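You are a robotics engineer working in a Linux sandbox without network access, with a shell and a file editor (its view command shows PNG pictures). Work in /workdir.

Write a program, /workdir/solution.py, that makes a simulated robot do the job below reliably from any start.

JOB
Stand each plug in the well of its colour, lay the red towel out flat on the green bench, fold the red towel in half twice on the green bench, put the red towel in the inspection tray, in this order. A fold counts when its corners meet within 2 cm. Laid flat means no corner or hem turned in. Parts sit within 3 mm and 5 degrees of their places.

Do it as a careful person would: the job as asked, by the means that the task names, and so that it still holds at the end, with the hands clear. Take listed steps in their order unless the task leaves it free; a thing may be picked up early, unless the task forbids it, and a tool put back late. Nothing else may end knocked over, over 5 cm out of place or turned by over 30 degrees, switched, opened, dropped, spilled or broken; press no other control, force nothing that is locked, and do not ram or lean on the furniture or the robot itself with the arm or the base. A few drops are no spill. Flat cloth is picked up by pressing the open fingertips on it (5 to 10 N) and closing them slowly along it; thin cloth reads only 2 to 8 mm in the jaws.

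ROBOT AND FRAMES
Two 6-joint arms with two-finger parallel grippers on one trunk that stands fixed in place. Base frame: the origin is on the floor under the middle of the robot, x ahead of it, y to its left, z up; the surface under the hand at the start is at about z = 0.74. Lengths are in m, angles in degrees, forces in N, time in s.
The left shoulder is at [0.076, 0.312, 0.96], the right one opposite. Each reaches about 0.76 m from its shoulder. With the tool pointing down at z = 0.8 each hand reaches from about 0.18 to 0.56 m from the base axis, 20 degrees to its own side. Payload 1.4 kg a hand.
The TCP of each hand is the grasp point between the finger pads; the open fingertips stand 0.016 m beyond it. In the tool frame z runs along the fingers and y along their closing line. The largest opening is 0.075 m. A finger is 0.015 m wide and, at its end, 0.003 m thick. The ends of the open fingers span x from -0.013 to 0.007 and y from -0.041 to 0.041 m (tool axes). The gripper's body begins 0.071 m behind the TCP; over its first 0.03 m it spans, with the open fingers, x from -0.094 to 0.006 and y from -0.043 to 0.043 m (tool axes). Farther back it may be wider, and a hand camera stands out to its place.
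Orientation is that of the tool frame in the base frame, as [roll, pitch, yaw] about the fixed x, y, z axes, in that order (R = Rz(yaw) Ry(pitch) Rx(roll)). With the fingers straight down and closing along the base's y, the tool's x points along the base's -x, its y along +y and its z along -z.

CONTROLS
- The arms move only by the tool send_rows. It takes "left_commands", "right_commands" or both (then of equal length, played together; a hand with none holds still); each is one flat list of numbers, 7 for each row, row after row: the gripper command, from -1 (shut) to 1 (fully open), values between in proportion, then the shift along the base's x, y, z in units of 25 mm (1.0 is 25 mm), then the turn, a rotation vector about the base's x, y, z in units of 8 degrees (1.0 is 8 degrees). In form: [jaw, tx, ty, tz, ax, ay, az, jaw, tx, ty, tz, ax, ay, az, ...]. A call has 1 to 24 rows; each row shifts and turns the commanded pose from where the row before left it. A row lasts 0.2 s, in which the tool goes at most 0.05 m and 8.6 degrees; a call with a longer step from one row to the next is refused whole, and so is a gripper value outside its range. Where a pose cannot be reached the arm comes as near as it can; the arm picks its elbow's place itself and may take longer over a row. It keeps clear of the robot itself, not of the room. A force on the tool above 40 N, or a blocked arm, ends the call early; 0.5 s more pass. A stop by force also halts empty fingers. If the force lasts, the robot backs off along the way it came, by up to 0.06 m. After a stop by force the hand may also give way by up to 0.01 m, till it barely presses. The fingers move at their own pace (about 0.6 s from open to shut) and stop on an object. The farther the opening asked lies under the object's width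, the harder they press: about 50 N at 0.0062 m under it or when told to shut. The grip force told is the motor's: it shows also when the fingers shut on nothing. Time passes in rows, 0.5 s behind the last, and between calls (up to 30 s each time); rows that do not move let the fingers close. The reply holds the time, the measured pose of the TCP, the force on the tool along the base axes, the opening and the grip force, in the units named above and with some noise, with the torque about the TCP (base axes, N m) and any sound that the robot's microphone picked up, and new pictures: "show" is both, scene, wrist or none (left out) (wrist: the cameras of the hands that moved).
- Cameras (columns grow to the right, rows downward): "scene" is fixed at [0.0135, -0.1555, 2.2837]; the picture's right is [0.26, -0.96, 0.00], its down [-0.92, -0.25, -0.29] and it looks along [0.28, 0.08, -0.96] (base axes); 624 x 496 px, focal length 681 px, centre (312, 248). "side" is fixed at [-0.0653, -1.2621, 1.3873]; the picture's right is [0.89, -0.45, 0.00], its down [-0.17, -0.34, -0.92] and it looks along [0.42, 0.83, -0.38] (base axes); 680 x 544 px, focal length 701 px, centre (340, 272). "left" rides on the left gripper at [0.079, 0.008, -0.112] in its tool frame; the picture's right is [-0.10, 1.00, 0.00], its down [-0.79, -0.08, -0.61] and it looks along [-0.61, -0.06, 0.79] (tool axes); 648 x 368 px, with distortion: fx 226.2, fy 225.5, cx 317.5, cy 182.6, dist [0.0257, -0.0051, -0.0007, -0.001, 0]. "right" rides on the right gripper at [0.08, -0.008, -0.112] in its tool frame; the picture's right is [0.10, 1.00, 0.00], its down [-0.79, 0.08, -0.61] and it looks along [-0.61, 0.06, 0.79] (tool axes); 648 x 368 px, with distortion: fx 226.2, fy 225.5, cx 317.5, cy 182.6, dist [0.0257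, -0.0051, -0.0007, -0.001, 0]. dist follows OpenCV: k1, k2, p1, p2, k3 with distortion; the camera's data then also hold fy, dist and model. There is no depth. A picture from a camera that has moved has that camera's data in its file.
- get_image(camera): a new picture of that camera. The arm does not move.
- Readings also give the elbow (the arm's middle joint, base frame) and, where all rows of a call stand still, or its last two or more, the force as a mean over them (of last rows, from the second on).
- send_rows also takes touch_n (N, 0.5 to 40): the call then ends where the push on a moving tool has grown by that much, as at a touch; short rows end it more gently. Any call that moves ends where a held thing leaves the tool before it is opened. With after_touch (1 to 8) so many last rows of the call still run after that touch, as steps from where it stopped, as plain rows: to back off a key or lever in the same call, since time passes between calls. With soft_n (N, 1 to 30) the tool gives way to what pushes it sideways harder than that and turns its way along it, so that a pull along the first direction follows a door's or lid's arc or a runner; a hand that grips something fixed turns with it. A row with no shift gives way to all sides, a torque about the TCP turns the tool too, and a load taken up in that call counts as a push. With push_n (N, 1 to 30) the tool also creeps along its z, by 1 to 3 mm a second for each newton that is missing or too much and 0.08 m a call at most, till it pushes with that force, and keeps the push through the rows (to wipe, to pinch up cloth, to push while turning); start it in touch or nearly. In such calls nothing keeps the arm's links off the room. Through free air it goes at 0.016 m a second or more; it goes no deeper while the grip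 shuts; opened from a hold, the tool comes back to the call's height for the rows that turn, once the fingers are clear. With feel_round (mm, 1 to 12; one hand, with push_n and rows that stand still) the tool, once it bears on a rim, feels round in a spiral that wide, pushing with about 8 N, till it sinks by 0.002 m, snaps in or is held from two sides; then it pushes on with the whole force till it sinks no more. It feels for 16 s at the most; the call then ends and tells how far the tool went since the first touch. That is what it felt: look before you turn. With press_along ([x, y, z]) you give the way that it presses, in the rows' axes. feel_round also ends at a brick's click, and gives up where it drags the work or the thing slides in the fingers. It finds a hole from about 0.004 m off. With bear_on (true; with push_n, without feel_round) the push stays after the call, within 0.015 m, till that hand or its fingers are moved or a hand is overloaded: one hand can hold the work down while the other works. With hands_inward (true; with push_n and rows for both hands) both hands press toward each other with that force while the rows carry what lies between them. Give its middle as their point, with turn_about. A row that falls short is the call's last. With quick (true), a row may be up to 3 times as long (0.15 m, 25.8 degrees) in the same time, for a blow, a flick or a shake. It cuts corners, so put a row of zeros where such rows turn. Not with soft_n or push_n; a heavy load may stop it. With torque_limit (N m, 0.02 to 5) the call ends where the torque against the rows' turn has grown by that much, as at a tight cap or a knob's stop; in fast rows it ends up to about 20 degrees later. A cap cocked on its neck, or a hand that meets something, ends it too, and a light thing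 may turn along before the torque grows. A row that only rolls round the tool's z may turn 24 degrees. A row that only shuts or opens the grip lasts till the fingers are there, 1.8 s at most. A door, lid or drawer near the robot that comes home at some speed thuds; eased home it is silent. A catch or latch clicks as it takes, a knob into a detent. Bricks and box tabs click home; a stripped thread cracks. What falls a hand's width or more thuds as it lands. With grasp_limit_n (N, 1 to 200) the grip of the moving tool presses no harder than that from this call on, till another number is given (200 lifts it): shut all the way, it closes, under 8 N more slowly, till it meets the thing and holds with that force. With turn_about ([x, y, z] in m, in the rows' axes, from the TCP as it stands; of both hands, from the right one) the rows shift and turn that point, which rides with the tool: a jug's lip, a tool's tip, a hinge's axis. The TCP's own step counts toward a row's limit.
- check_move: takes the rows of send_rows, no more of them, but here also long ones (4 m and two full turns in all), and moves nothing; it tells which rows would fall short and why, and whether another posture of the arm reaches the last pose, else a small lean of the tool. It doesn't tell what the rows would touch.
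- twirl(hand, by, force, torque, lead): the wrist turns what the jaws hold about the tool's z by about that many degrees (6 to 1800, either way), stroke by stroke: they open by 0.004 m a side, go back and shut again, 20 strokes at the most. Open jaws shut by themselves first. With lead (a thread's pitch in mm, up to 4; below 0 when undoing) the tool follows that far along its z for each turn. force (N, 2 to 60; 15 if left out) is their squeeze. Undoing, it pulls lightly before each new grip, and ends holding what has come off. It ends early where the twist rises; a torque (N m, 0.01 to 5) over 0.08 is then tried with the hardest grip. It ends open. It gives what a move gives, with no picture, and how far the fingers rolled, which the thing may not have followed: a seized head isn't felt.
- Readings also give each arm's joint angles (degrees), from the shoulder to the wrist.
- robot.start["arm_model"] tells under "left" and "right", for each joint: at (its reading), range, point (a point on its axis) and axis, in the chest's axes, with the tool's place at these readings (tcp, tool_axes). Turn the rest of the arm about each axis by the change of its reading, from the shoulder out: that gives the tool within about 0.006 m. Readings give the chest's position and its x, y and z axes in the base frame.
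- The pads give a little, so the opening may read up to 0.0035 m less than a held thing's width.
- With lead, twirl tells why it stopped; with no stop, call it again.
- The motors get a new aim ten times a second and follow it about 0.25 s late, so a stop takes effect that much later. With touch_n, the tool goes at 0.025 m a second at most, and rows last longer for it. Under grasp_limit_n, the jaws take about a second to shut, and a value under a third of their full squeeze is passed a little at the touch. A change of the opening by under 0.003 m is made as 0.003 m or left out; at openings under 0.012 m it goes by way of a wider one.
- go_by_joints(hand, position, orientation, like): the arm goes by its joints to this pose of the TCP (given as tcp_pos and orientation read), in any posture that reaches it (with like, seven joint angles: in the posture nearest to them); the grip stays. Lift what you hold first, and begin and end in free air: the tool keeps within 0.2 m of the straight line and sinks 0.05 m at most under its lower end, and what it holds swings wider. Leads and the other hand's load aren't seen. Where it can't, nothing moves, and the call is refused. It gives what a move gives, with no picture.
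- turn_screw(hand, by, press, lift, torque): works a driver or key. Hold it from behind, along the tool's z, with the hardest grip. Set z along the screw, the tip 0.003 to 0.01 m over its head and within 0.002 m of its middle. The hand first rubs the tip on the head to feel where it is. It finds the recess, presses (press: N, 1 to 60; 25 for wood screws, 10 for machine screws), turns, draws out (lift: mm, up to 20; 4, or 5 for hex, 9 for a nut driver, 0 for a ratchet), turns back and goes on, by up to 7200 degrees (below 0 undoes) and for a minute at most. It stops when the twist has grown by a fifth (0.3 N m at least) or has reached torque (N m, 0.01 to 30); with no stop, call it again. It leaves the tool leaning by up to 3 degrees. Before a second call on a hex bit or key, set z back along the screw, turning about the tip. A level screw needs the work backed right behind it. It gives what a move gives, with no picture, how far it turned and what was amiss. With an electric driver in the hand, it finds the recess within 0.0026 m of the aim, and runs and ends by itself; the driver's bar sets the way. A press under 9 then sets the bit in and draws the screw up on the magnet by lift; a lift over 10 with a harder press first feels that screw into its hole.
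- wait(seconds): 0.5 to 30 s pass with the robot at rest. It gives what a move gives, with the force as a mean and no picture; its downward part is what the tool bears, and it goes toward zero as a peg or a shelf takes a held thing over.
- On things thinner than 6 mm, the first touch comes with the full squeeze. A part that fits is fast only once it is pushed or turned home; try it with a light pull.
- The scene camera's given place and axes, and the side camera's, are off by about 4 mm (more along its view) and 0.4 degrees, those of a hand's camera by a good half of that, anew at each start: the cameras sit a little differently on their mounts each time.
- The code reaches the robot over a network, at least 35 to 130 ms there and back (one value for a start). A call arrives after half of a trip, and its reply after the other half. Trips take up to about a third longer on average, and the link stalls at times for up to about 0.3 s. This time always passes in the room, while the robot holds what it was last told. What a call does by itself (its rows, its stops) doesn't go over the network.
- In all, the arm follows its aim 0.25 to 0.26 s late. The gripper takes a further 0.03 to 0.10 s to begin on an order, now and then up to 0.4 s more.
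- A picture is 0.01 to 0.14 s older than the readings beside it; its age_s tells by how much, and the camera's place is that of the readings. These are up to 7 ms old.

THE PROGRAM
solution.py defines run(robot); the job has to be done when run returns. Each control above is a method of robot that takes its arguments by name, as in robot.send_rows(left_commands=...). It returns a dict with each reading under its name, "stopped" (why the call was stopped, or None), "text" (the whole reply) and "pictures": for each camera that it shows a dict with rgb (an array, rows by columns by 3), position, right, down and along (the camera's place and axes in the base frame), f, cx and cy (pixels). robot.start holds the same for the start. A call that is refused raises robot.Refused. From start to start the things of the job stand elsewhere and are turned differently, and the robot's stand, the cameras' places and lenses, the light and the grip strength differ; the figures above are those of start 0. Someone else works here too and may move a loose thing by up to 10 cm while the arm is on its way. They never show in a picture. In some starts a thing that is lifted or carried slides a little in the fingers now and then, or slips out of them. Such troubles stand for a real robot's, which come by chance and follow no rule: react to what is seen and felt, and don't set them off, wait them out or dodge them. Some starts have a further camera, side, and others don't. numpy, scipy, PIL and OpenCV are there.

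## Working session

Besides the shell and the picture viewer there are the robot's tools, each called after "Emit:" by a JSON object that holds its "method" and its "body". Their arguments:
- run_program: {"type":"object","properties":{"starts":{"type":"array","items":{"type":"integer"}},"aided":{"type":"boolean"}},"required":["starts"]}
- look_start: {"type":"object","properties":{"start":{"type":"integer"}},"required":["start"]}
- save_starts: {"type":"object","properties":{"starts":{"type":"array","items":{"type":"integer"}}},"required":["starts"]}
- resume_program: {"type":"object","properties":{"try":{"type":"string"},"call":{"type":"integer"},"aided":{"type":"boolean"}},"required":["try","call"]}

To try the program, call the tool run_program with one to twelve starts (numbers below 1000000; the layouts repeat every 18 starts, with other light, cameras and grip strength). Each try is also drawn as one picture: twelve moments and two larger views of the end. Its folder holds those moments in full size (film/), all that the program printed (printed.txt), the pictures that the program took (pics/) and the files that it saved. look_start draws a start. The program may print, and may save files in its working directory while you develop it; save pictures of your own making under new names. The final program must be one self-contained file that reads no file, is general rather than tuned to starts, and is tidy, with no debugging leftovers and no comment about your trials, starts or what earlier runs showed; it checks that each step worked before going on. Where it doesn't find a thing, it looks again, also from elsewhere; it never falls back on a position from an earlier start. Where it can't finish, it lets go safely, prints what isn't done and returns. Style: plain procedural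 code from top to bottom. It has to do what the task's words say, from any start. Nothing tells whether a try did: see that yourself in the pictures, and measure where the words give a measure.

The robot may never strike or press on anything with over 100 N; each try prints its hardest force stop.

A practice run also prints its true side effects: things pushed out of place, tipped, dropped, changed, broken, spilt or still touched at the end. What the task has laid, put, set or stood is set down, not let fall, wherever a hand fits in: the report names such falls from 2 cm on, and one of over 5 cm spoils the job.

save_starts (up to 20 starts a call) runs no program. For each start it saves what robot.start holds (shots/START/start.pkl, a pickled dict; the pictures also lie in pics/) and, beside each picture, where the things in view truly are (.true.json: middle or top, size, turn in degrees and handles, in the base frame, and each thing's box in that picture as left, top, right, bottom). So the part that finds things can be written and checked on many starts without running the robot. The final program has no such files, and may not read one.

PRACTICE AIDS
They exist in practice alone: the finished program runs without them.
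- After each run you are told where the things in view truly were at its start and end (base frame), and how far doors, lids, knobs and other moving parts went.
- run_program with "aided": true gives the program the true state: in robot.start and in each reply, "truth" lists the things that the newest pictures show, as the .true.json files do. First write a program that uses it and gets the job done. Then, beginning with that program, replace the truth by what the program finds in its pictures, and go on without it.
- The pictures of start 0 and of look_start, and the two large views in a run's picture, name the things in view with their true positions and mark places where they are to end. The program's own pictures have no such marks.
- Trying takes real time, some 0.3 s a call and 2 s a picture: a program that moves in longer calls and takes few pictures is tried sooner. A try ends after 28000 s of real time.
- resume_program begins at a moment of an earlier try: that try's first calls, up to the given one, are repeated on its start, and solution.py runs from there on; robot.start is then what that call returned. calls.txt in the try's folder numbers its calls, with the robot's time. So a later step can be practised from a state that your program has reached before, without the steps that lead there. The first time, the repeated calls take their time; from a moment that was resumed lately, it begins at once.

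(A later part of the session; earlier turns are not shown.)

View /workdir/dev/a.png

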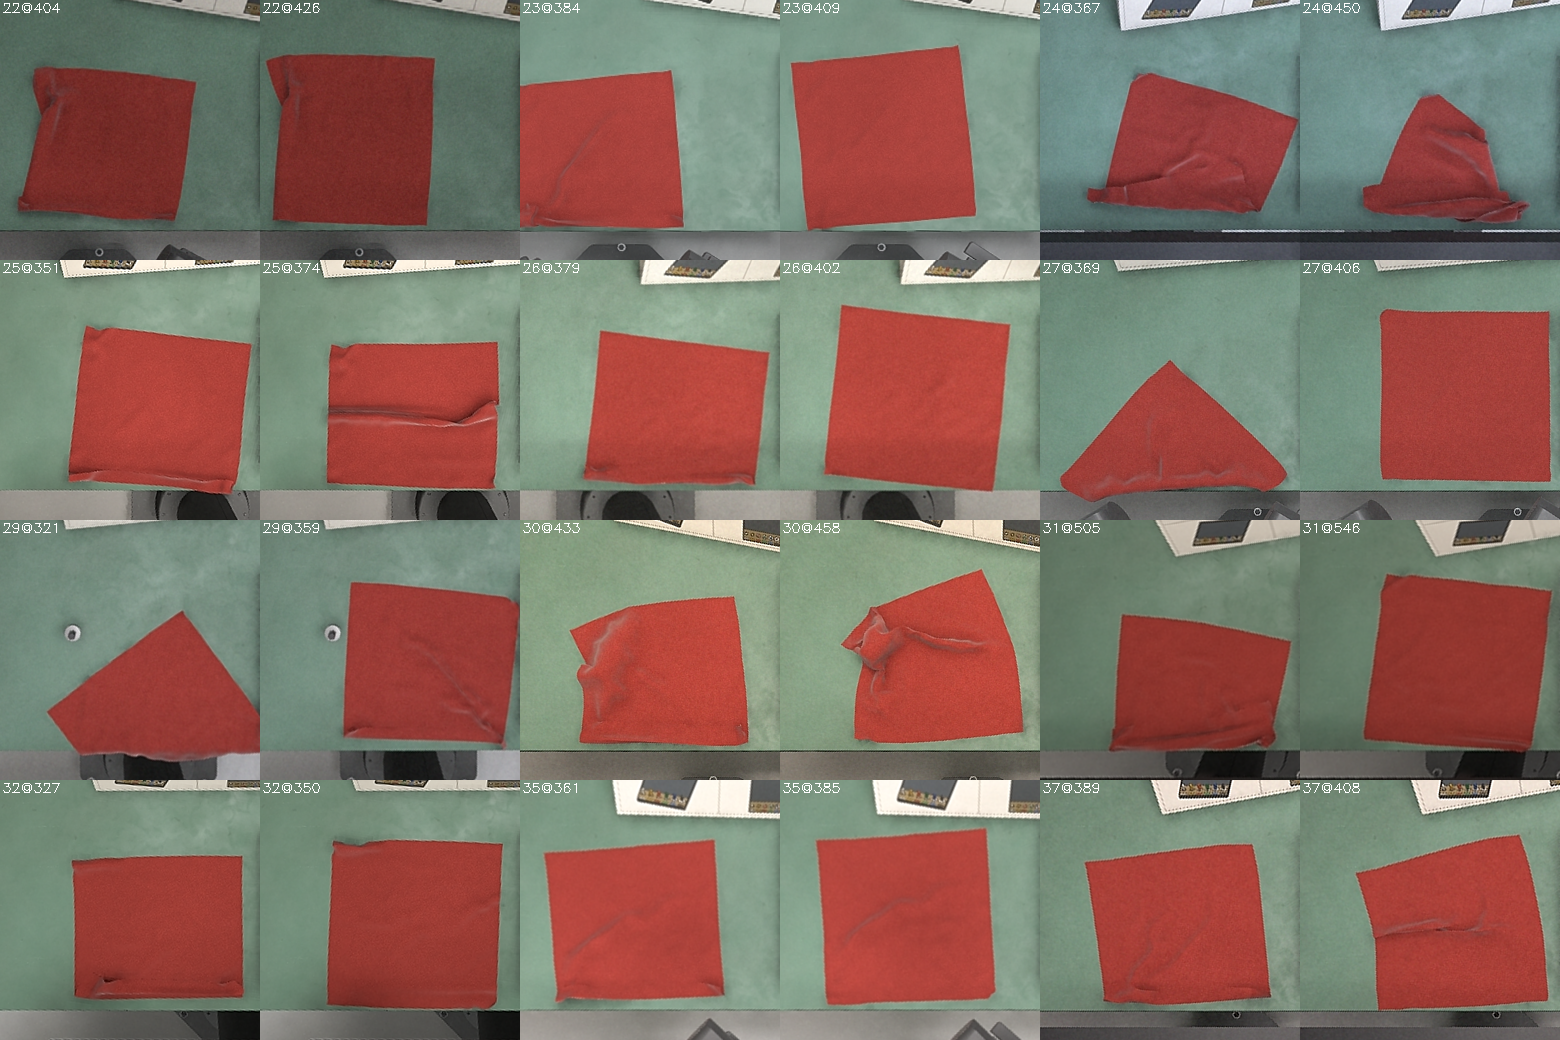

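```bash
cd /workdir; wc -l src/*.py dev/*.py dev/*.sh; cat src/00_head.py src/10_geometry.py src/20_arm.py
```

```text
    74 src/00_head.py
   136 src/10_geometry.py
   102 src/20_arm.py
   205 src/30_views.py
   225 src/40_motion.py
   199 src/50_calibrate.py
   181 src/55_handles.py
   121 src/60_plugs.py
   283 src/62_plug_moves.py
   189 src/70_cloth_moves.py
   135 src/72_outline.py
   190 src/74_spread.py
   120 src/75_slide.py
   195 src/76_fold.py
    48 src/90_run.py
  2419 dev/_all.py
    10 dev/all_body.py
    83 dev/base0.py
    13 dev/batch_tail.py
    81 dev/devtools.py
    10 dev/ends.py
    16 dev/exp_cal.py
    22 dev/exp_now.py
    12 dev/exp_p1.py
    32 dev/exp_p2.py
    71 dev/exp_p3.py
    26 dev/exp_t1.py
    52 dev/exp_t2.py
    76 dev/exp_t3.py
    38 dev/exp_t4.py
    31 dev/exp_t5.py
    67 dev/fit0.py
    55 dev/fit1.py
    39 dev/fit2.py
    42 dev/fit3.py
    42 dev/fit4.py
    24 dev/fit5.py
     9 dev/fit6.py
    25 dev/fit7.py
    12 dev/fit8.py
    15 dev/fl.py
    21 dev/lib.py
    16 dev/lk.py
    14 dev/mk2.py
    24 dev/mk3.py
    21 dev/mkset.py
    11 dev/pics.py
    15 dev/t1.py
    18 dev/t10.py
    71 dev/t10_body.py
    12 dev/t11.py
    10 dev/t11_body.py
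    20 dev/t12.py
    40 dev/t12_body.py
    19 dev/t13.py
    35 dev/t13_body.py
    14 dev/t14.py
    43 dev/t14_body.py
    13 dev/t15.py
    43 dev/t15_body.py
    10 dev/t16.py
    22 dev/t16_body.py
    18 dev/t17.py
    35 dev/t17_body.py
    16 dev/t18.py
    15 dev/t19.py
    16 dev/t2.py
    20 dev/t20.py
    10 dev/t21.py
     9 dev/t22.py
    12 dev/t23.py
    10 dev/t24.py
     7 dev/t25.py
    16 dev/t26.py
    17 dev/t27.py
    20 dev/t28.py
    23 dev/t29.py
    13 dev/t3.py
    23 dev/t30.py
     7 dev/t31.py
     6 dev/t32.py
    10 dev/t33.py
     4 dev/t34.py
    12 dev/t35.py
    12 dev/t36.py
    18 dev/t37.py
    12 dev/t38.py
    17 dev/t39.py
    64 dev/t3_body.py
    11 dev/t4.py
    10 dev/t40.py
    20 dev/t41.py
     5 dev/t42.py
    15 dev/t43.py
    12 dev/t44.py
    12 dev/t45.py
    13 dev/t46.py
    26 dev/t4_body.py
    14 dev/t5.py
    23 dev/t5_body.py
    10 dev/t6.py
    22 dev/t6_body.py
    19 dev/t7.py
    30 dev/t7_body.py
    29 dev/t8.py
    16 dev/t8_body.py
     5 dev/t9.py
    84 dev/t9_body.py
    12 dev/towel_exp.py
    17 dev/tw.py
    11 dev/wr.py
     5 dev/zr.py
    11 dev/build.sh
     7 dev/go.sh
     3 dev/last.sh
    17 dev/tl.sh
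     7 dev/two.sh
  7125 total
"""Stand six plugs in their wells, then flatten a towel, fold it twice and lay it in the tray.

All places are kept in the bench frame: origin in the middle of the bench top, x away from
the robot, y to its left, z up. Lengths are in m.
"""
import itertools
from types import SimpleNamespace as Record

import cv2
import numpy as np
from scipy import ndimage
from scipy.optimize import least_squares

EX, EY, EZ = np.eye(3)
HANDS = ("left", "right")

# The things of the job.
BENCH_Z = 0.74
BENCH_HALF = np.array([0.3497, 0.4593])
BENCH_BEVEL = 0.0012
RACK_TOP = 0.024
RACK_HALF = np.array([0.0385, 0.1203])
WELLS_MIDDLE = np.array([0.0078, 0.0019, 0.0])
WELL_PITCH = 0.040
WELL_FLOOR = 0.008
TRAY_FLOOR = 0.004
TRAY_AHEAD = 0.161
TRAY_HALF = 0.119
COLOURS = ("white", "yellow", "orange", "green", "blue", "black")
FOOT_RADIUS = {colour: 0.009 + 0.0015 * i for i, colour in enumerate(COLOURS)}
FOOT_TOP = 0.020
PLUG_TOP = 0.056
PLUG_ROW = ([-0.012, -0.112, 0.0], [0.012, 0.112, WELL_FLOOR + PLUG_TOP])
HANDLE_RADIUS = 0.0072
LYING_HEIGHT = 0.0095
LYING_TILT = dict(zip(COLOURS, np.radians([93, 96, 97, 100, 100, 94])))
TOWEL_SIDE = 0.352

# The robot.
ARM_BASE = {"left": np.array([0.06, 0.3, 0.96]), "right": np.array([0.06, -0.3, 0.96])}
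SHOULDER_OUT, UPPER_ARM, FOREARM, WRIST = 0.02, 0.264, 0.2523, 0.074
FOREARM_BEND = np.radians(13.76)
TCP_FROM_WRIST = np.array([0.044, 0.0, 0.1665])
JOINT_RANGE = np.radians([[-148, 148], [-88, 118], [22, 175], [-88, 88], [-88, 88], [-118, 118]])
SLAB = ([-0.10, -0.43, 0.797], [0.16, 0.43, 0.86])
POST = ([-0.14, -0.05, 0.0], [-0.02, 0.05, 2.0])
FULL_OPEN = 0.075
TIP = 0.016

# Handling the plugs.
GRIP_HEIGHT = 0.045
PLUG_OPENING = 0.030
CARRY_RISE = 0.09
RELAY_COST = 3.0
HOLDS = list(itertools.product(HANDS, (0, 12, 24, 36, 46, 54, 60, -15, -30, -42, -48)))
TOUCH = 12.0

# Handling the towel.
CLOTH_LEAST = 0.0007
LONGEST_HANG = 0.47
LIGHT_PUSH, FIRM_PUSH = 4.0, 8.0
SLIDE_OPENING = 0.070

# The map of the bench: x down the rows, y along the columns.
CELL = 0.002
MAP_HALF = BENCH_HALF + 0.10


class Trouble(Exception):
    """A step of the job could not be done."""


class Slipped(Exception):
    """A hand has lost what it held."""


# ---------------------------------------------------------------- geometry

def unit(v):
    v = np.asarray(v, float)
    return v / np.maximum(np.linalg.norm(v, axis=-1, keepdims=True), 1e-12)


def length(v):
    return np.linalg.norm(v, axis=-1)


def rotation(vector):
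    return cv2.Rodrigues(np.asarray(vector, float))[0]


def rotation_vector(matrix):
    return cv2.Rodrigues(np.ascontiguousarray(matrix))[0].ravel()


def at_height(xy, z):
    xy = np.asarray(xy, float)[..., :2]
    return np.concatenate([xy, np.full(xy.shape[:-1] + (1,), z)], -1)


def heading(v):
    return np.arctan2(v[1], v[0])


def direction(angle):
    return np.array([np.cos(angle), np.sin(angle), 0.0])


def tool_axes(yaw, lean=0.0, toward=None):
    """Fingers down with the camera behind them as seen along yaw, then leant so that
    the fingers point toward a heading (by default toward yaw)."""
    toward = yaw if toward is None else toward
    return rotation(np.cross(direction(toward), EZ) * lean) @ rotation(EZ * yaw) @ np.diag([-1.0, 1.0, -1.0])


def project(view, points):
    local = (np.asarray(points, float) - view.place) @ view.axes
    x, y = np.moveaxis(local[..., :2] / np.maximum(local[..., 2:], 1e-4), -1, 0)
    k1, k2, p1, p2, k3 = view.dist
    r2 = np.minimum(x * x + y * y, 4.0)
    gain = 1 + k1 * r2 + k2 * r2 ** 2 + k3 * r2 ** 3
    bent = [x * gain + 2 * p1 * x * y + p2 * (r2 + 2 * x * x), y * gain + p1 * (r2 + 2 * y * y) + 2 * p2 * x * y]
    return np.stack(bent, -1) * view.focal + view.centre


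def rays(view, pixels):
    pixels = np.asarray(pixels, float)
    lens = np.array([[view.focal[0], 0, view.centre[0]], [0, view.focal[1], view.centre[1]], [0, 0, 1]])
    flat = cv2.undistortPoints(pixels.reshape(-1, 1, 2), lens, view.dist).reshape(pixels.shape)
    return unit(at_height(flat, 1.0) @ view.axes.T)


def on_plane(view, pixels, z=0.0):
    ray = rays(view, pixels)
    return view.place + ray * ((z - view.place[2]) / np.minimum(ray[..., 2:], -1e-3))


def in_picture(view, pixels, border=1):
    height, width = view.rgb.shape[:2]
    return np.all((pixels >= border) & (pixels <= np.array([width, height]) - 1 - border), -1)


def sample(image, pixels):
    """Values of an image between its pixels."""
    pixels = np.asarray(pixels, np.float32)
    flat = pixels.reshape(-1, 2)
    flat = np.vstack([flat, np.zeros((-len(flat) % 256, 2), np.float32)]).reshape(-1, 256, 2)
    values = cv2.remap(image.astype(np.float32, copy=False), flat, None, cv2.INTER_LINEAR,
                       borderMode=cv2.BORDER_REPLICATE)
    return values.reshape((-1,) + image.shape[2:])[:pixels.size // 2].reshape(pixels.shape[:-1] + image.shape[2:])


def shape_mask(view, corners):
    """The pixels that a convex shape covers."""
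    points = np.vstack([np.linspace(a, b, 12) for a, b in itertools.combinations(corners, 2)])
    points = points[unit(points - view.place) @ view.axes[:, 2] > 0.45]
    mask = np.zeros(view.light.shape, np.uint8)
    if len(points) > 2:
        cv2.fillConvexPoly(mask, cv2.convexHull(np.round(project(view, points)).astype(np.int32)), 1)
    return mask > 0


def nudged(view, change):
    """The view with its camera shifted by change[:3] and turned by change[3:]."""
    return Record(**{**vars(view), "place": view.place + change[:3], "axes": rotation(change[3:]) @ view.axes})


def map_points(z=0.0):
    x, y = (np.arange(-half, half, CELL) + CELL / 2 for half in MAP_HALF)
    return at_height(np.stack(np.meshgrid(x, y, indexing="ij"), -1), z)


def map_place(cells):
    return (np.asarray(cells, float) + 0.5) * CELL - MAP_HALF


def map_value(chart, points):
    cells = (np.asarray(points, float)[..., :2] + MAP_HALF) / CELL - 0.5
    return sample(chart, cells[..., ::-1])


def top_view(view, image, z=0.0):
    """An image of this view, laid out on the map at height z; zero where the view ends."""
    pixels = project(view, map_points(z)).astype(np.float32)
    return cv2.remap(image.astype(np.float32), pixels, None, cv2.INTER_LINEAR)


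def blobs(mask):
    """The connected parts of a mask, largest first."""
    count, labels, stats, _ = cv2.connectedComponentsWithStats(mask.astype(np.uint8))
    order = 1 + np.argsort(-stats[1:, cv2.CC_STAT_AREA])
    return [labels == i for i in order[:12]]


def disc(radius):
    return cv2.getStructuringElement(cv2.MORPH_ELLIPSE, (2 * radius + 1, 2 * radius + 1))


def grown(mask, radius):
    return cv2.dilate(mask.astype(np.uint8), disc(radius)) > 0


def shrunk(mask, radius):
    return cv2.erode(mask.astype(np.uint8), disc(radius)) > 0


def bounding_rectangle(points):
    """Middle, short and long side, and the heading of the short side."""
    middle, (a, b), angle = cv2.minAreaRect(np.asarray(points, np.float32)[:, :2] * 1000)
    return np.array(middle) / 1000, min(a, b) / 1000, max(a, b) / 1000, np.radians(angle + (0 if a < b else 90))


# ---------------------------------------------------------------- the arm and its errors

def chain(hand, q):
    """TCP, tool axes, and the places of shoulder, elbow and the two wrist joints, in the base frame."""
    axes = rotation(EZ * q[0])
    shoulder = ARM_BASE[hand] + SHOULDER_OUT * axes[:, 0]
    along = lambda angle: np.sin(angle) * axes[:, 0] + np.cos(angle) * EZ
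    elbow = shoulder + UPPER_ARM * along(q[1])
    wrist = elbow + FOREARM * along(q[1] + q[2] - FOREARM_BEND)
    cuff = wrist + WRIST * along(q[1] + q[2] + q[3])
    tool = axes @ rotation(EY * (q[1] + q[2] + q[3])) @ rotation(EX * q[4]) @ rotation(EZ * q[5])
    return cuff + tool @ TCP_FROM_WRIST, tool, np.array([shoulder, elbow, wrist, cuff])


def joints_for(hand, place, axes):
    """Joint angles for a pose in the base frame; the elbow's is far out of range if the pose is too far."""
    cuff = place - axes @ TCP_FROM_WRIST - ARM_BASE[hand]
    turn = heading(cuff)
    local = rotation(-EZ * turn) @ axes
    pitch = np.arctan2(local[0, 2], local[2, 2]) % (2 * np.pi)
    out = length(cuff[:2]) - SHOULDER_OUT - WRIST * np.sin(pitch)
    up = cuff[2] - WRIST * np.cos(pitch)
    cosine = (out ** 2 + up ** 2 - UPPER_ARM ** 2 - FOREARM ** 2) / (2 * UPPER_ARM * FOREARM)
    bend = np.arccos(np.clip(cosine, -1, 1)) - 3 * max(cosine - 1, 0)
    lift = np.arctan2(out, up) - np.arctan2(FOREARM * np.sin(bend), UPPER_ARM + FOREARM * np.cos(bend))
    return np.array([turn, lift, bend + FOREARM_BEND, pitch - lift - bend - FOREARM_BEND,
                     -np.arcsin(np.clip(local[1, 2], -1, 1)), np.arctan2(local[1, 0], local[1, 1])])


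def read_pose(reply, hand):
    roll, pitch, yaw = np.radians(reply[hand + "_orientation"])
    return np.array(reply[hand + "_tcp_pos"]), rotation(EZ * yaw) @ rotation(EY * pitch) @ rotation(EX * roll)


def read_joints(job, hand):
    return joints_for(hand, *read_pose(job.reply, hand))


def joint_errors(q, errors):
    """Offsets of the six joints, with the sag of the three that carry the arm."""
    hand_load = 0.2 * np.sin(q[1] + q[2] + q[3])
    elbow_load = 0.8 * np.sin(q[1] + q[2] - FOREARM_BEND) + hand_load
    loads = np.array([1.2 * np.sin(q[1]) + elbow_load, elbow_load, hand_load])
    return errors[:6] + np.r_[0, errors[6:9] * loads, 0, 0]


def true_pose(job, hand, q, errors=None):
    """Where the tool really is on the bench when the motors read q."""
    errors = job.arms[hand].errors if errors is None else errors
    place, axes, _ = chain(hand, q + joint_errors(q, errors))
    tilt = rotation([*errors[18:20], 0.0])
    return (ARM_BASE[hand] + errors[9:12] + tilt @ (place - ARM_BASE[hand]) - job.origin) @ job.frame, job.frame.T @ tilt @ axes


def motor_joints(job, hand, place, axes):
    """What the motors must read for the tool to be really at this pose."""
    errors = job.arms[hand].errors
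    tilt = rotation([*errors[18:20], 0.0])
    from_base = job.frame @ place + job.origin - errors[9:12] - ARM_BASE[hand]
    q = joints_for(hand, ARM_BASE[hand] + from_base @ tilt, tilt.T @ job.frame @ axes)
    return q - joint_errors(q - joint_errors(q, errors), errors)


def pose(job, hand):
    return true_pose(job, hand, read_joints(job, hand))


def slack(q):
    """Degrees left to the nearest end of a joint's range."""
    return np.degrees(np.minimum(q - JOINT_RANGE[:, 0], JOINT_RANGE[:, 1] - q).min())


def reach(job, hand, place, axes):
    return slack(motor_joints(job, hand, np.asarray(place, float), axes))


def arm_base(job, hand):
    return (ARM_BASE[hand] - job.origin) @ job.frame


def camera_pose(job, hand, q, errors):
    """Place and axes of a hand's camera."""
    place, axes = true_pose(job, hand, q, errors)
    arm = job.arms[hand]
    return place + axes @ (arm.mount_place + errors[12:15]), axes @ rotation(errors[15:18]) @ arm.mount_axes


def new_arm(start, hand):
    """The errors of an arm: 6 joint offsets, 3 sags, the shift of its base, shift and turn of its camera, 2 base tilts."""
    place, axes = read_pose(start, hand)
    view = raw_view(start["pictures"][hand])
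    usual_errors = np.r_[np.radians([0, 0.25, -0.1, 0, 0, 0, 0.33, 0.6, 0.5]), 0.002, 0, -0.0037, 0, 0, -0.002, 0, 0, 0, 0, -0.015]
    spread = np.r_[np.radians([0.7, 0.7, 0.7, 3.2, 2.0, 2.0, 0.3, 0.6, 0.5]), [0.006] * 3, [0.002] * 3, [0.005] * 3, 0.004, 0.006]
    # The readings are about right at the fingertips, so a joint's offset comes with a shift that offsets it.
    link = np.eye(len(spread))
    usual = np.radians([0, 25, 95, 55, 0, 0])
    for i in range(6):
        link[9:12, i] = (chain(hand, usual)[0] - chain(hand, usual + 1e-4 * np.eye(6)[i])[0]) / 1e-4
    return Record(errors=usual_errors, doubt=link @ np.diag(spread ** 2) @ link.T, opening=start[hand + "_grip_width"],
                  least_width=-1.0, mount_place=axes.T @ (view.place - place), mount_axes=axes.T @ view.axes)
```

```bash
cd /workdir; cat src/70_cloth_moves.py src/72_outline.py
```

```text
# ---------------------------------------------------------------- handling cloth

def wrapped(angle):
    return (angle + np.pi) % (2 * np.pi) - np.pi


def tip(job, hand):
    place, axes = pose(job, hand)
    return place + TIP * axes[:, 2]


def tool_yaw(axes):
    return heading(axes[:, 1]) - np.pi / 2


def ground_place(point, axes):
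    """Where the TCP is when the lowest part of the fingertips is at this point."""
    return point - axes @ [np.interp(axes[2, 0], [-0.15, 0.15], [0.006, -0.010]), 0, TIP]


def elbow_is_bent(q, axes):
    """A straight arm reads forces badly; the less the hand leans, the more easily it can bend the elbow by leaning."""
    return np.degrees(q[2]) > np.interp(-axes[2, 2], [0.3, 0.75, 1.0], [34, 48, 58])


def pinch_holds(job, around, hand, spots, leans=(0, 12, 24, 36, 46, 54, -15, -30)):
    """Ways for a hand to pinch cloth, the best first. Each spot gives a point, the heading that the jaws close along,
    their opening and a cost."""
    holds = []
    on_bench = [spot for spot in spots
                if np.all((np.abs(spot.point) + np.abs(direction(spot.closing)) * spot.opening / 2)[:2] < BENCH_HALF - 0.004)]
    for spot, side in itertools.product(on_bench, (-90, 90)):
        yaw, ways = spot.closing + np.radians(side), []
        for lean in leans:
            axes = tool_axes(yaw, np.radians(lean))
            place = ground_place(spot.point + 0.003 * EZ, axes)
            cost = pose_cost(job, around, hand, place, axes) + (lean / 18) ** 2 + spot.cost
            cost += 5 * (not elbow_is_bent(motor_joints(job, hand, place + 0.03 * EZ, axes), axes))
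            ways.append(Record(**{**vars(spot), "cost": cost}, hand=hand, yaw=yaw, axes=axes))
        holds.append(min(ways, key=lambda way: way.cost))
    return sorted((hold for hold in holds if hold.cost < np.inf), key=lambda hold: hold.cost)


def corner_holds(job, around, hand, corner, top_only=False):
    """Ways to pinch the very tip of a corner: one finger pins it, the other sweeps it up from the bench.
    With both fingers on the cloth, they take its top layer only."""
    spots = []
    for turn in np.radians([0, -22, 22, -45, 45]):
        closing = direction(heading(corner.inward) + turn)
        middle = 0.012 * corner.inward + 0.015 * closing if top_only else 0.023 * corner.inward + (0.007 * abs(turn) - 0.015) * closing
        spots.append(Record(point=corner.tip + middle, closing=heading(closing), opening=0.030, cost=(turn / 0.6) ** 2, corner=corner,
                            creep=0.6 * closing, dip=0.0 if top_only else 0.04))
    return pinch_holds(job, around, hand, spots)


def press(job, poses, push):
    """Bring the fingertips of one hand or of both from close above to these poses, and press them down."""
    above = {hand: [(place + 0.02 * EZ, axes)] for hand, (place, axes) in poses.items()}
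    move(job, above, speed=0.08, rest=1)
    for hand in poses:
        settle(job, hand, *above[hand][0])
    move(job, {hand: [(place + 0.001 * EZ, axes)] for hand, (place, axes) in poses.items()}, speed=0.04, touch_n=TOUCH)
    send(job, {hand: [[jaw(job, hand), 0, 0, 0, 0, 0, 0]] * 4 for hand in poses}, push_n=push, press_along=[0, 0, -1])


def rub(job, hands, opening, creep=np.zeros(3)):
    """Close or open the jaws slowly while the fingertips press on the cloth; the hand creeps with them by so much
    for each unit that they close."""
    for hand in hands:
        job.arms[hand].opening, job.arms[hand].least_width = opening, -1.0
    for _ in range(4):
        now = max(job.reply[hand + "_grip_width"] for hand in hands)
        widths = np.r_[np.arange(now, max(opening, 0.0125), 0.015 if opening > now else -0.006), [opening] * (1 if opening > now else 3)]
        rows = [[2 * width / FULL_OPEN - 1, *job.frame @ creep * -closed / 0.025, 0, 0, 0]
                for width, closed in zip(widths[1:], np.diff(widths))]
        if send(job, {hand: rows for hand in hands}, push_n=FIRM_PUSH, press_along=[0, 0, -1]) or now < 0.0125:
            break
    [state(job, hand, "pinched", tip(job, hand)) for hand in hands]  #DEV


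def rise(job, hands, by):
    move(job, {hand: [(pose(job, hand)[0] + by * EZ, pose(job, hand)[1])] for hand in hands}, speed=0.05, rest=1)


def pinch(job, hand, place, axes, creep):
    """Pinch up some cloth firmly. True if the hand has some."""
    press(job, {hand: (place, axes)}, FIRM_PUSH)
    rub(job, [hand], 0.0, creep)
    rise(job, [hand], 0.015)
    job.arms[hand].least_width = CLOTH_LEAST / 2 if job.reply[hand + "_grip_width"] > CLOTH_LEAST else -1.0
    return is_holding(job, hand)


def take_corner(job, hold, leeway=0.04):
    """Look at the place of a hold from close by, as it may have moved (by the leeway at most), and pinch it; after
    a miss, a little farther in. The hand dips so that its outer finger keeps to the bench."""
    hand, corner, offset = hold.hand, Record(**vars(hold.corner)), hold.point - hold.corner.tip
    axes = rotation(np.cross(direction(hold.closing), EZ) * hold.dip) @ hold.axes
    for attempt, farther in enumerate((0.0, 0.003, 0.008, 0.015)):
        place = ground_place(corner.tip + offset + farther * corner.inward, axes)
        job.arms[hand].opening = hold.opening + farther / 2
        travel(job, hand, place + 0.07 * EZ, axes, height=0.06 if attempt else 0.10, rest=1)
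        view = hand_view(job, hand)
        moved = corner_shift(view, corner)
        note("corner moved", moved)  #DEV
        if moved is None or length(moved) > leeway + 0.01 * (attempt > 0):
            return False
        corner.tip = corner.tip + moved
        if pinch(job, hand, place + moved - at_height(drift(job, hand, view), 0.0), axes, hold.creep):
            hold.point = corner.tip + offset + farther * corner.inward
            return True
    return False


def body_height(job, hand, q):
    """How far the arm and the hand, but for its fingers, stay above the bench."""
    middles, radii = arm_balls(job, hand, q, 0.01)
    return (middles[:, 2] - radii)[10:].min()


def eased(job, hand, point, axes):
    """The pose with the fingertips at this point, leant from these axes no more than the arm's reach asks; or None."""
    across = np.cross(direction(heading(point - arm_base(job, hand))), EZ)
    leans = [across * lean for lean in range(-72, 125, 4)] + [job.frame[1] * lean for lean in range(4, 45, 4)]
    for lean in sorted(leans, key=length):
        leant = rotation(np.radians(lean)) @ axes
        q = motor_joints(job, hand, point - TIP * leant[:, 2], leant)
        if slack(q) > 4 and elbow_is_bent(q, leant) and room(job, hand, q, 0.01) > 0.008 and body_height(job, hand, q) > 0.012:
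            return point - TIP * leant[:, 2], leant
    return None


def upright(job, hand, point, yaw=None):
    """A key for tip_paths: the fingers point down at this point, and are turned as near to a yaw as the wrist allows."""
    out = heading(point - arm_base(job, hand))
    return np.asarray(point, float), tool_axes(out if yaw is None else out + np.clip(wrapped(yaw - out), -1.9, 1.9))


def arms_meet(job, joints):
    """Whether two arms with shut jaws come too close while they go in step through these joint angles."""
    return len(joints) == 2 and any(arm_gap(*(arm_balls(job, hand, q, 0.01) for hand, q in zip(joints, qs))) < 0.003
                                    for qs in zip(*joints.values()))


def tip_paths(job, keys, starts=None):
    """Poses that lead the fingertips of hands in step and in straight lines through keys (a point and the wanted axes);
    None if that cannot be done."""
    stops = {}
    for hand in keys:
        poses = [starts[hand] if starts else pose(job, hand)] + [eased(job, hand, *key) for key in keys[hand]]
        if any(stop is None for stop in poses):
            return None
        stops[hand] = np.array([np.r_[place + TIP * axes[:, 2], motor_joints(job, hand, place, axes)] for place, axes in poses])
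    if arms_meet(job, {hand: rows[1:, 3:] for hand, rows in stops.items()}):
        return None
    spans = np.max([np.maximum(length(steps[:, :3]) / 0.029, np.abs(steps[:, 3:]).max(1) / 0.13)
                    for steps in (np.diff(rows, axis=0) for rows in stops.values())], 0)
    paths = {hand: [eased(job, hand, row[:3], true_pose(job, hand, row[3:])[1])
                    for a, b, span in zip(rows, rows[1:], spans) for row in np.linspace(a, b, 2 + int(span))[1:]]
             for hand, rows in stops.items()}
    if any(step is None for path in paths.values() for step in path):
        return None
    return None if arms_meet(job, {hand: [motor_joints(job, hand, *step) for step in paths[hand]] for hand in paths}) else paths


def lead(job, keys, **options):
    paths = tip_paths(job, keys)
    if paths is None:
        raise Trouble("the towel cannot be led that way")
    return move(job, paths, **options)


def let_go(job, hands=HANDS):
    """Lower what the hands hold to the bench, open the jaws gently and rise clear of the cloth."""
    for hand in hands:
        if is_holding(job, hand) and tip(job, hand)[2] > 0.06:
            go_vertically(job, hand, 0.05)
    set_jaws(job, hands, 0.03, rows=3)
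    for hand in hands:
        if tip(job, hand)[2] < 0.09:
            go_vertically(job, hand, 0.10)


def go_vertically(job, hand, height):
    place, axes = pose(job, hand)
    goal = at_height(tip(job, hand), height)
    move(job, tip_paths(job, {hand: [(goal, axes)]}) or {hand: [(goal - TIP * axes[:, 2], axes)]}, speed=0.08)


# ---------------------------------------------------------------- the towel's outline

def towel_in(view, z=0.004):
    """What a view shows of the towel: the places that it covers, its outline (anticlockwise), middle and area; or None."""
    red = (top_view(view, view.red, z) > 0.5) & (top_view(view, view.hidden, z) < 0.5)
    parts = blobs(grown(shrunk(grown(red, 1), 2), 1))
    if not parts or parts[0].sum() * CELL ** 2 < 0.002:
        return None
    covered = ndimage.binary_fill_holes(parts[0])
    points = at_height(map_place(np.argwhere(covered)), 0.0)
    border = cv2.findContours(covered.astype(np.uint8), cv2.RETR_EXTERNAL, cv2.CHAIN_APPROX_NONE)[0][0][:, 0, ::-1]
    return Record(covered=covered, points=points, outline=at_height(map_place(border), 0.0),
                  middle=points.mean(0), area=len(points) * CELL ** 2)


def corner_near(towel, end):
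    """A tip of the outline, the way inward from it, and the angle that the towel fills round it."""
    near = towel.points[length(towel.points - end) < 0.045]
    return Record(tip=end, inward=unit(near.mean(0) - end), angle=2 * len(near) * CELL ** 2 / 0.045 ** 2)


def outermost(towel, outward):
    out = towel.outline @ outward
    end = towel.outline[np.argmax(out)]
    return corner_near(towel, towel.outline[(out > out.max() - 0.002) & (length(towel.outline - end) < 0.01)].mean(0))


def corner_shift(view, corner):
    """How far from its known place a close view shows a corner; None if it doesn't show it."""
    steps = np.arange(-0.05, 0.05, 0.001)
    points = corner.tip + at_height(np.stack(np.meshgrid(steps, steps), -1), 0.003)
    pixels = project(view, points)
    red = shrunk((sample(view.red, pixels) > 0.35) & (sample(view.hidden, pixels) < 0.5) & in_picture(view, pixels), 1)
    offsets = at_height(points[red] - corner.tip, 0.0)
    if len(offsets) < 100:
        return None
    out = -offsets @ corner.inward - 0.25 * np.abs(offsets @ np.cross(EZ, corner.inward))
    moved = offsets[out > out.max() - 0.002].mean(0)
    return moved - 0.001 * corner.inward if length(moved) < 0.04 else None


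def outline_corners(towel):
    """The tips of the outline, anticlockwise."""
    corners = []
    for corner in sorted((outermost(towel, direction(angle)) for angle in np.radians(np.arange(0, 360, 15))), key=lambda corner: corner.angle):
        if all(length(corner.tip - other.tip) > 0.035 for other in corners):
            corners.append(corner)
    return sorted(corners, key=lambda corner: heading(corner.tip - towel.middle))


def hems(towel):
    """Pairs of tips that may be the two ends of one side of the towel, with the towel on the left of the way from
    the first to the second; the likeliest first. The far one is best: it trailed when the towel was laid out."""
    found = []
    for first, second in itertools.permutations(outline_corners(towel), 2):
        span, along = length(second.tip - first.tip), unit(second.tip - first.tip)
        beyond = np.max((towel.outline - first.tip) @ np.cross(along, EZ))
        chord = np.linspace(first.tip, second.tip, 12)
        wavy = length(chord[:, None] - towel.outline).min(1).max()
        if 0.24 < span < 0.38 and beyond < 0.035 and wavy < 0.045:
            blunt = sum((max(np.degrees(corner.angle) - 105, 0) / 15) ** 2 + (max(75 - np.degrees(corner.angle), 0) / 30) ** 2
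                        for corner in (first, second))
            short = (max(TOWEL_SIDE - 0.015 - span, 0) / 0.03) ** 2
            found.append(Record(cost=blunt + short + (max(beyond, wavy) / 0.025) ** 2 + 1.5 * (1 - along[1]), ends=(first, second)))
    return sorted(found, key=lambda hem: hem.cost)


def four_corners(towel):
    """The corners (anticlockwise) of a towel that lies about as a rectangle. Beside its tip, each has the place where
    the lines of its two sides meet."""
    middle, short, long, yaw = bounding_rectangle(towel.outline)
    offsets, lines = towel.outline - at_height(middle, 0.0), []
    for side in range(4):
        out, along = direction(yaw + side * np.pi / 2), direction(yaw + (side + 1) * np.pi / 2)
        near = (np.abs(offsets @ along) < 0.38 * (long, short)[side % 2]) & (offsets @ out > 0)
        slope, reach = np.polyfit(offsets[near] @ along, offsets[near] @ out + CELL / 2, 1) if near.sum() > 4 else (0.0, 0.0)
        lines.append(np.r_[(out - slope * along)[:2], reach])
    corners = []
    for side in range(4):
        pair, outward = np.array([lines[side - 1], lines[side]]), direction(yaw + (side - 0.5) * np.pi / 2)
        meeting = at_height(middle + np.linalg.lstsq(pair[:, :2], pair[:, 2], rcond=None)[0], 0.0)
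        corners.append(Record(tip=outermost(towel, outward).tip, inward=-outward, meeting=meeting))
    return corners


def sides_of(towel):
    """The near, right, far and left side of a towel that lies about as a rectangle: the middle, the way inward and the length."""
    corners = four_corners(towel)
    sides = [Record(tip=(a.meeting + b.meeting) / 2, inward=unit(np.cross(EZ, b.meeting - a.meeting)), span=length(b.meeting - a.meeting))
             for a, b in zip(corners, corners[1:] + corners[:1])]
    near = int(np.argmax([side.inward[0] for side in sides]))
    return sides[near:] + sides[:near]


def fills_rectangle(towel):
    _, short, long, _ = bounding_rectangle(towel.outline)
    return towel.area > 0.82 * short * long


def has_shape(towel, folds):
    """Whether the outline is that of the towel laid flat and folded in half so many times."""
    if not fills_rectangle(towel):
        return False
    spans = np.sort([side.span for side in sides_of(towel)])
    missing = max((corner.tip - corner.meeting) @ corner.inward for corner in four_corners(towel))
    note("SHAPE", folds, round(towel.area / TOWEL_SIDE ** 2, 3), spans * 1000, missing * 1000)  #DEV
    over = spans - TOWEL_SIDE * np.where(np.arange(4) < 2 * folds, 0.5, 1.0)
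    return (over.min() > -0.015 and over.max() < 0.012 + 0.004 * folds and missing < 0.0125 + 0.004 * folds
            and towel.area > (0.955 - 0.04 * folds) * TOWEL_SIDE ** 2 / 2 ** folds)


def shows_towel(view, towel):
    """Whether a hand's view shows the towel where it was."""
    near = length(map_points()[..., :2] - view.tool[0][:2]) < 0.16
    seen = near & (top_view(view, 1 - view.hidden, 0.006) > 0.99)
    wrong = seen & ((top_view(view, view.red, 0.010) > 0.3) & ~grown(towel.covered, 8)
                    | (top_view(view, view.bench) > 0.5) & shrunk(towel.covered, 6))
    note("  wrong", round(wrong.sum() * CELL ** 2 * 1e4, 1))  #DEV
    return wrong.sum() * CELL ** 2 < 0.0015


def find_towel(job):
    """The towel as the scene camera shows it, or else as a hand's camera does."""
    towel = towel_in(look_at_bench(job))
    towel_truth(job, "look"); side_shot(job)  #DEV
    for x, y in itertools.product((-0.25, 0.0), (0.0, 0.3, -0.3)):
        point = None if towel else next(viewpoints(job, np.array([x, y, 0.0])), None)
        if point:
            travel(job, point.hand, point.place, point.axes, rest=1)
            towel = towel_in(scene_view(job)) or towel_in(hand_view(job, point.hand))
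    if towel is None:
        raise Trouble("the towel was not found")
    return towel
```

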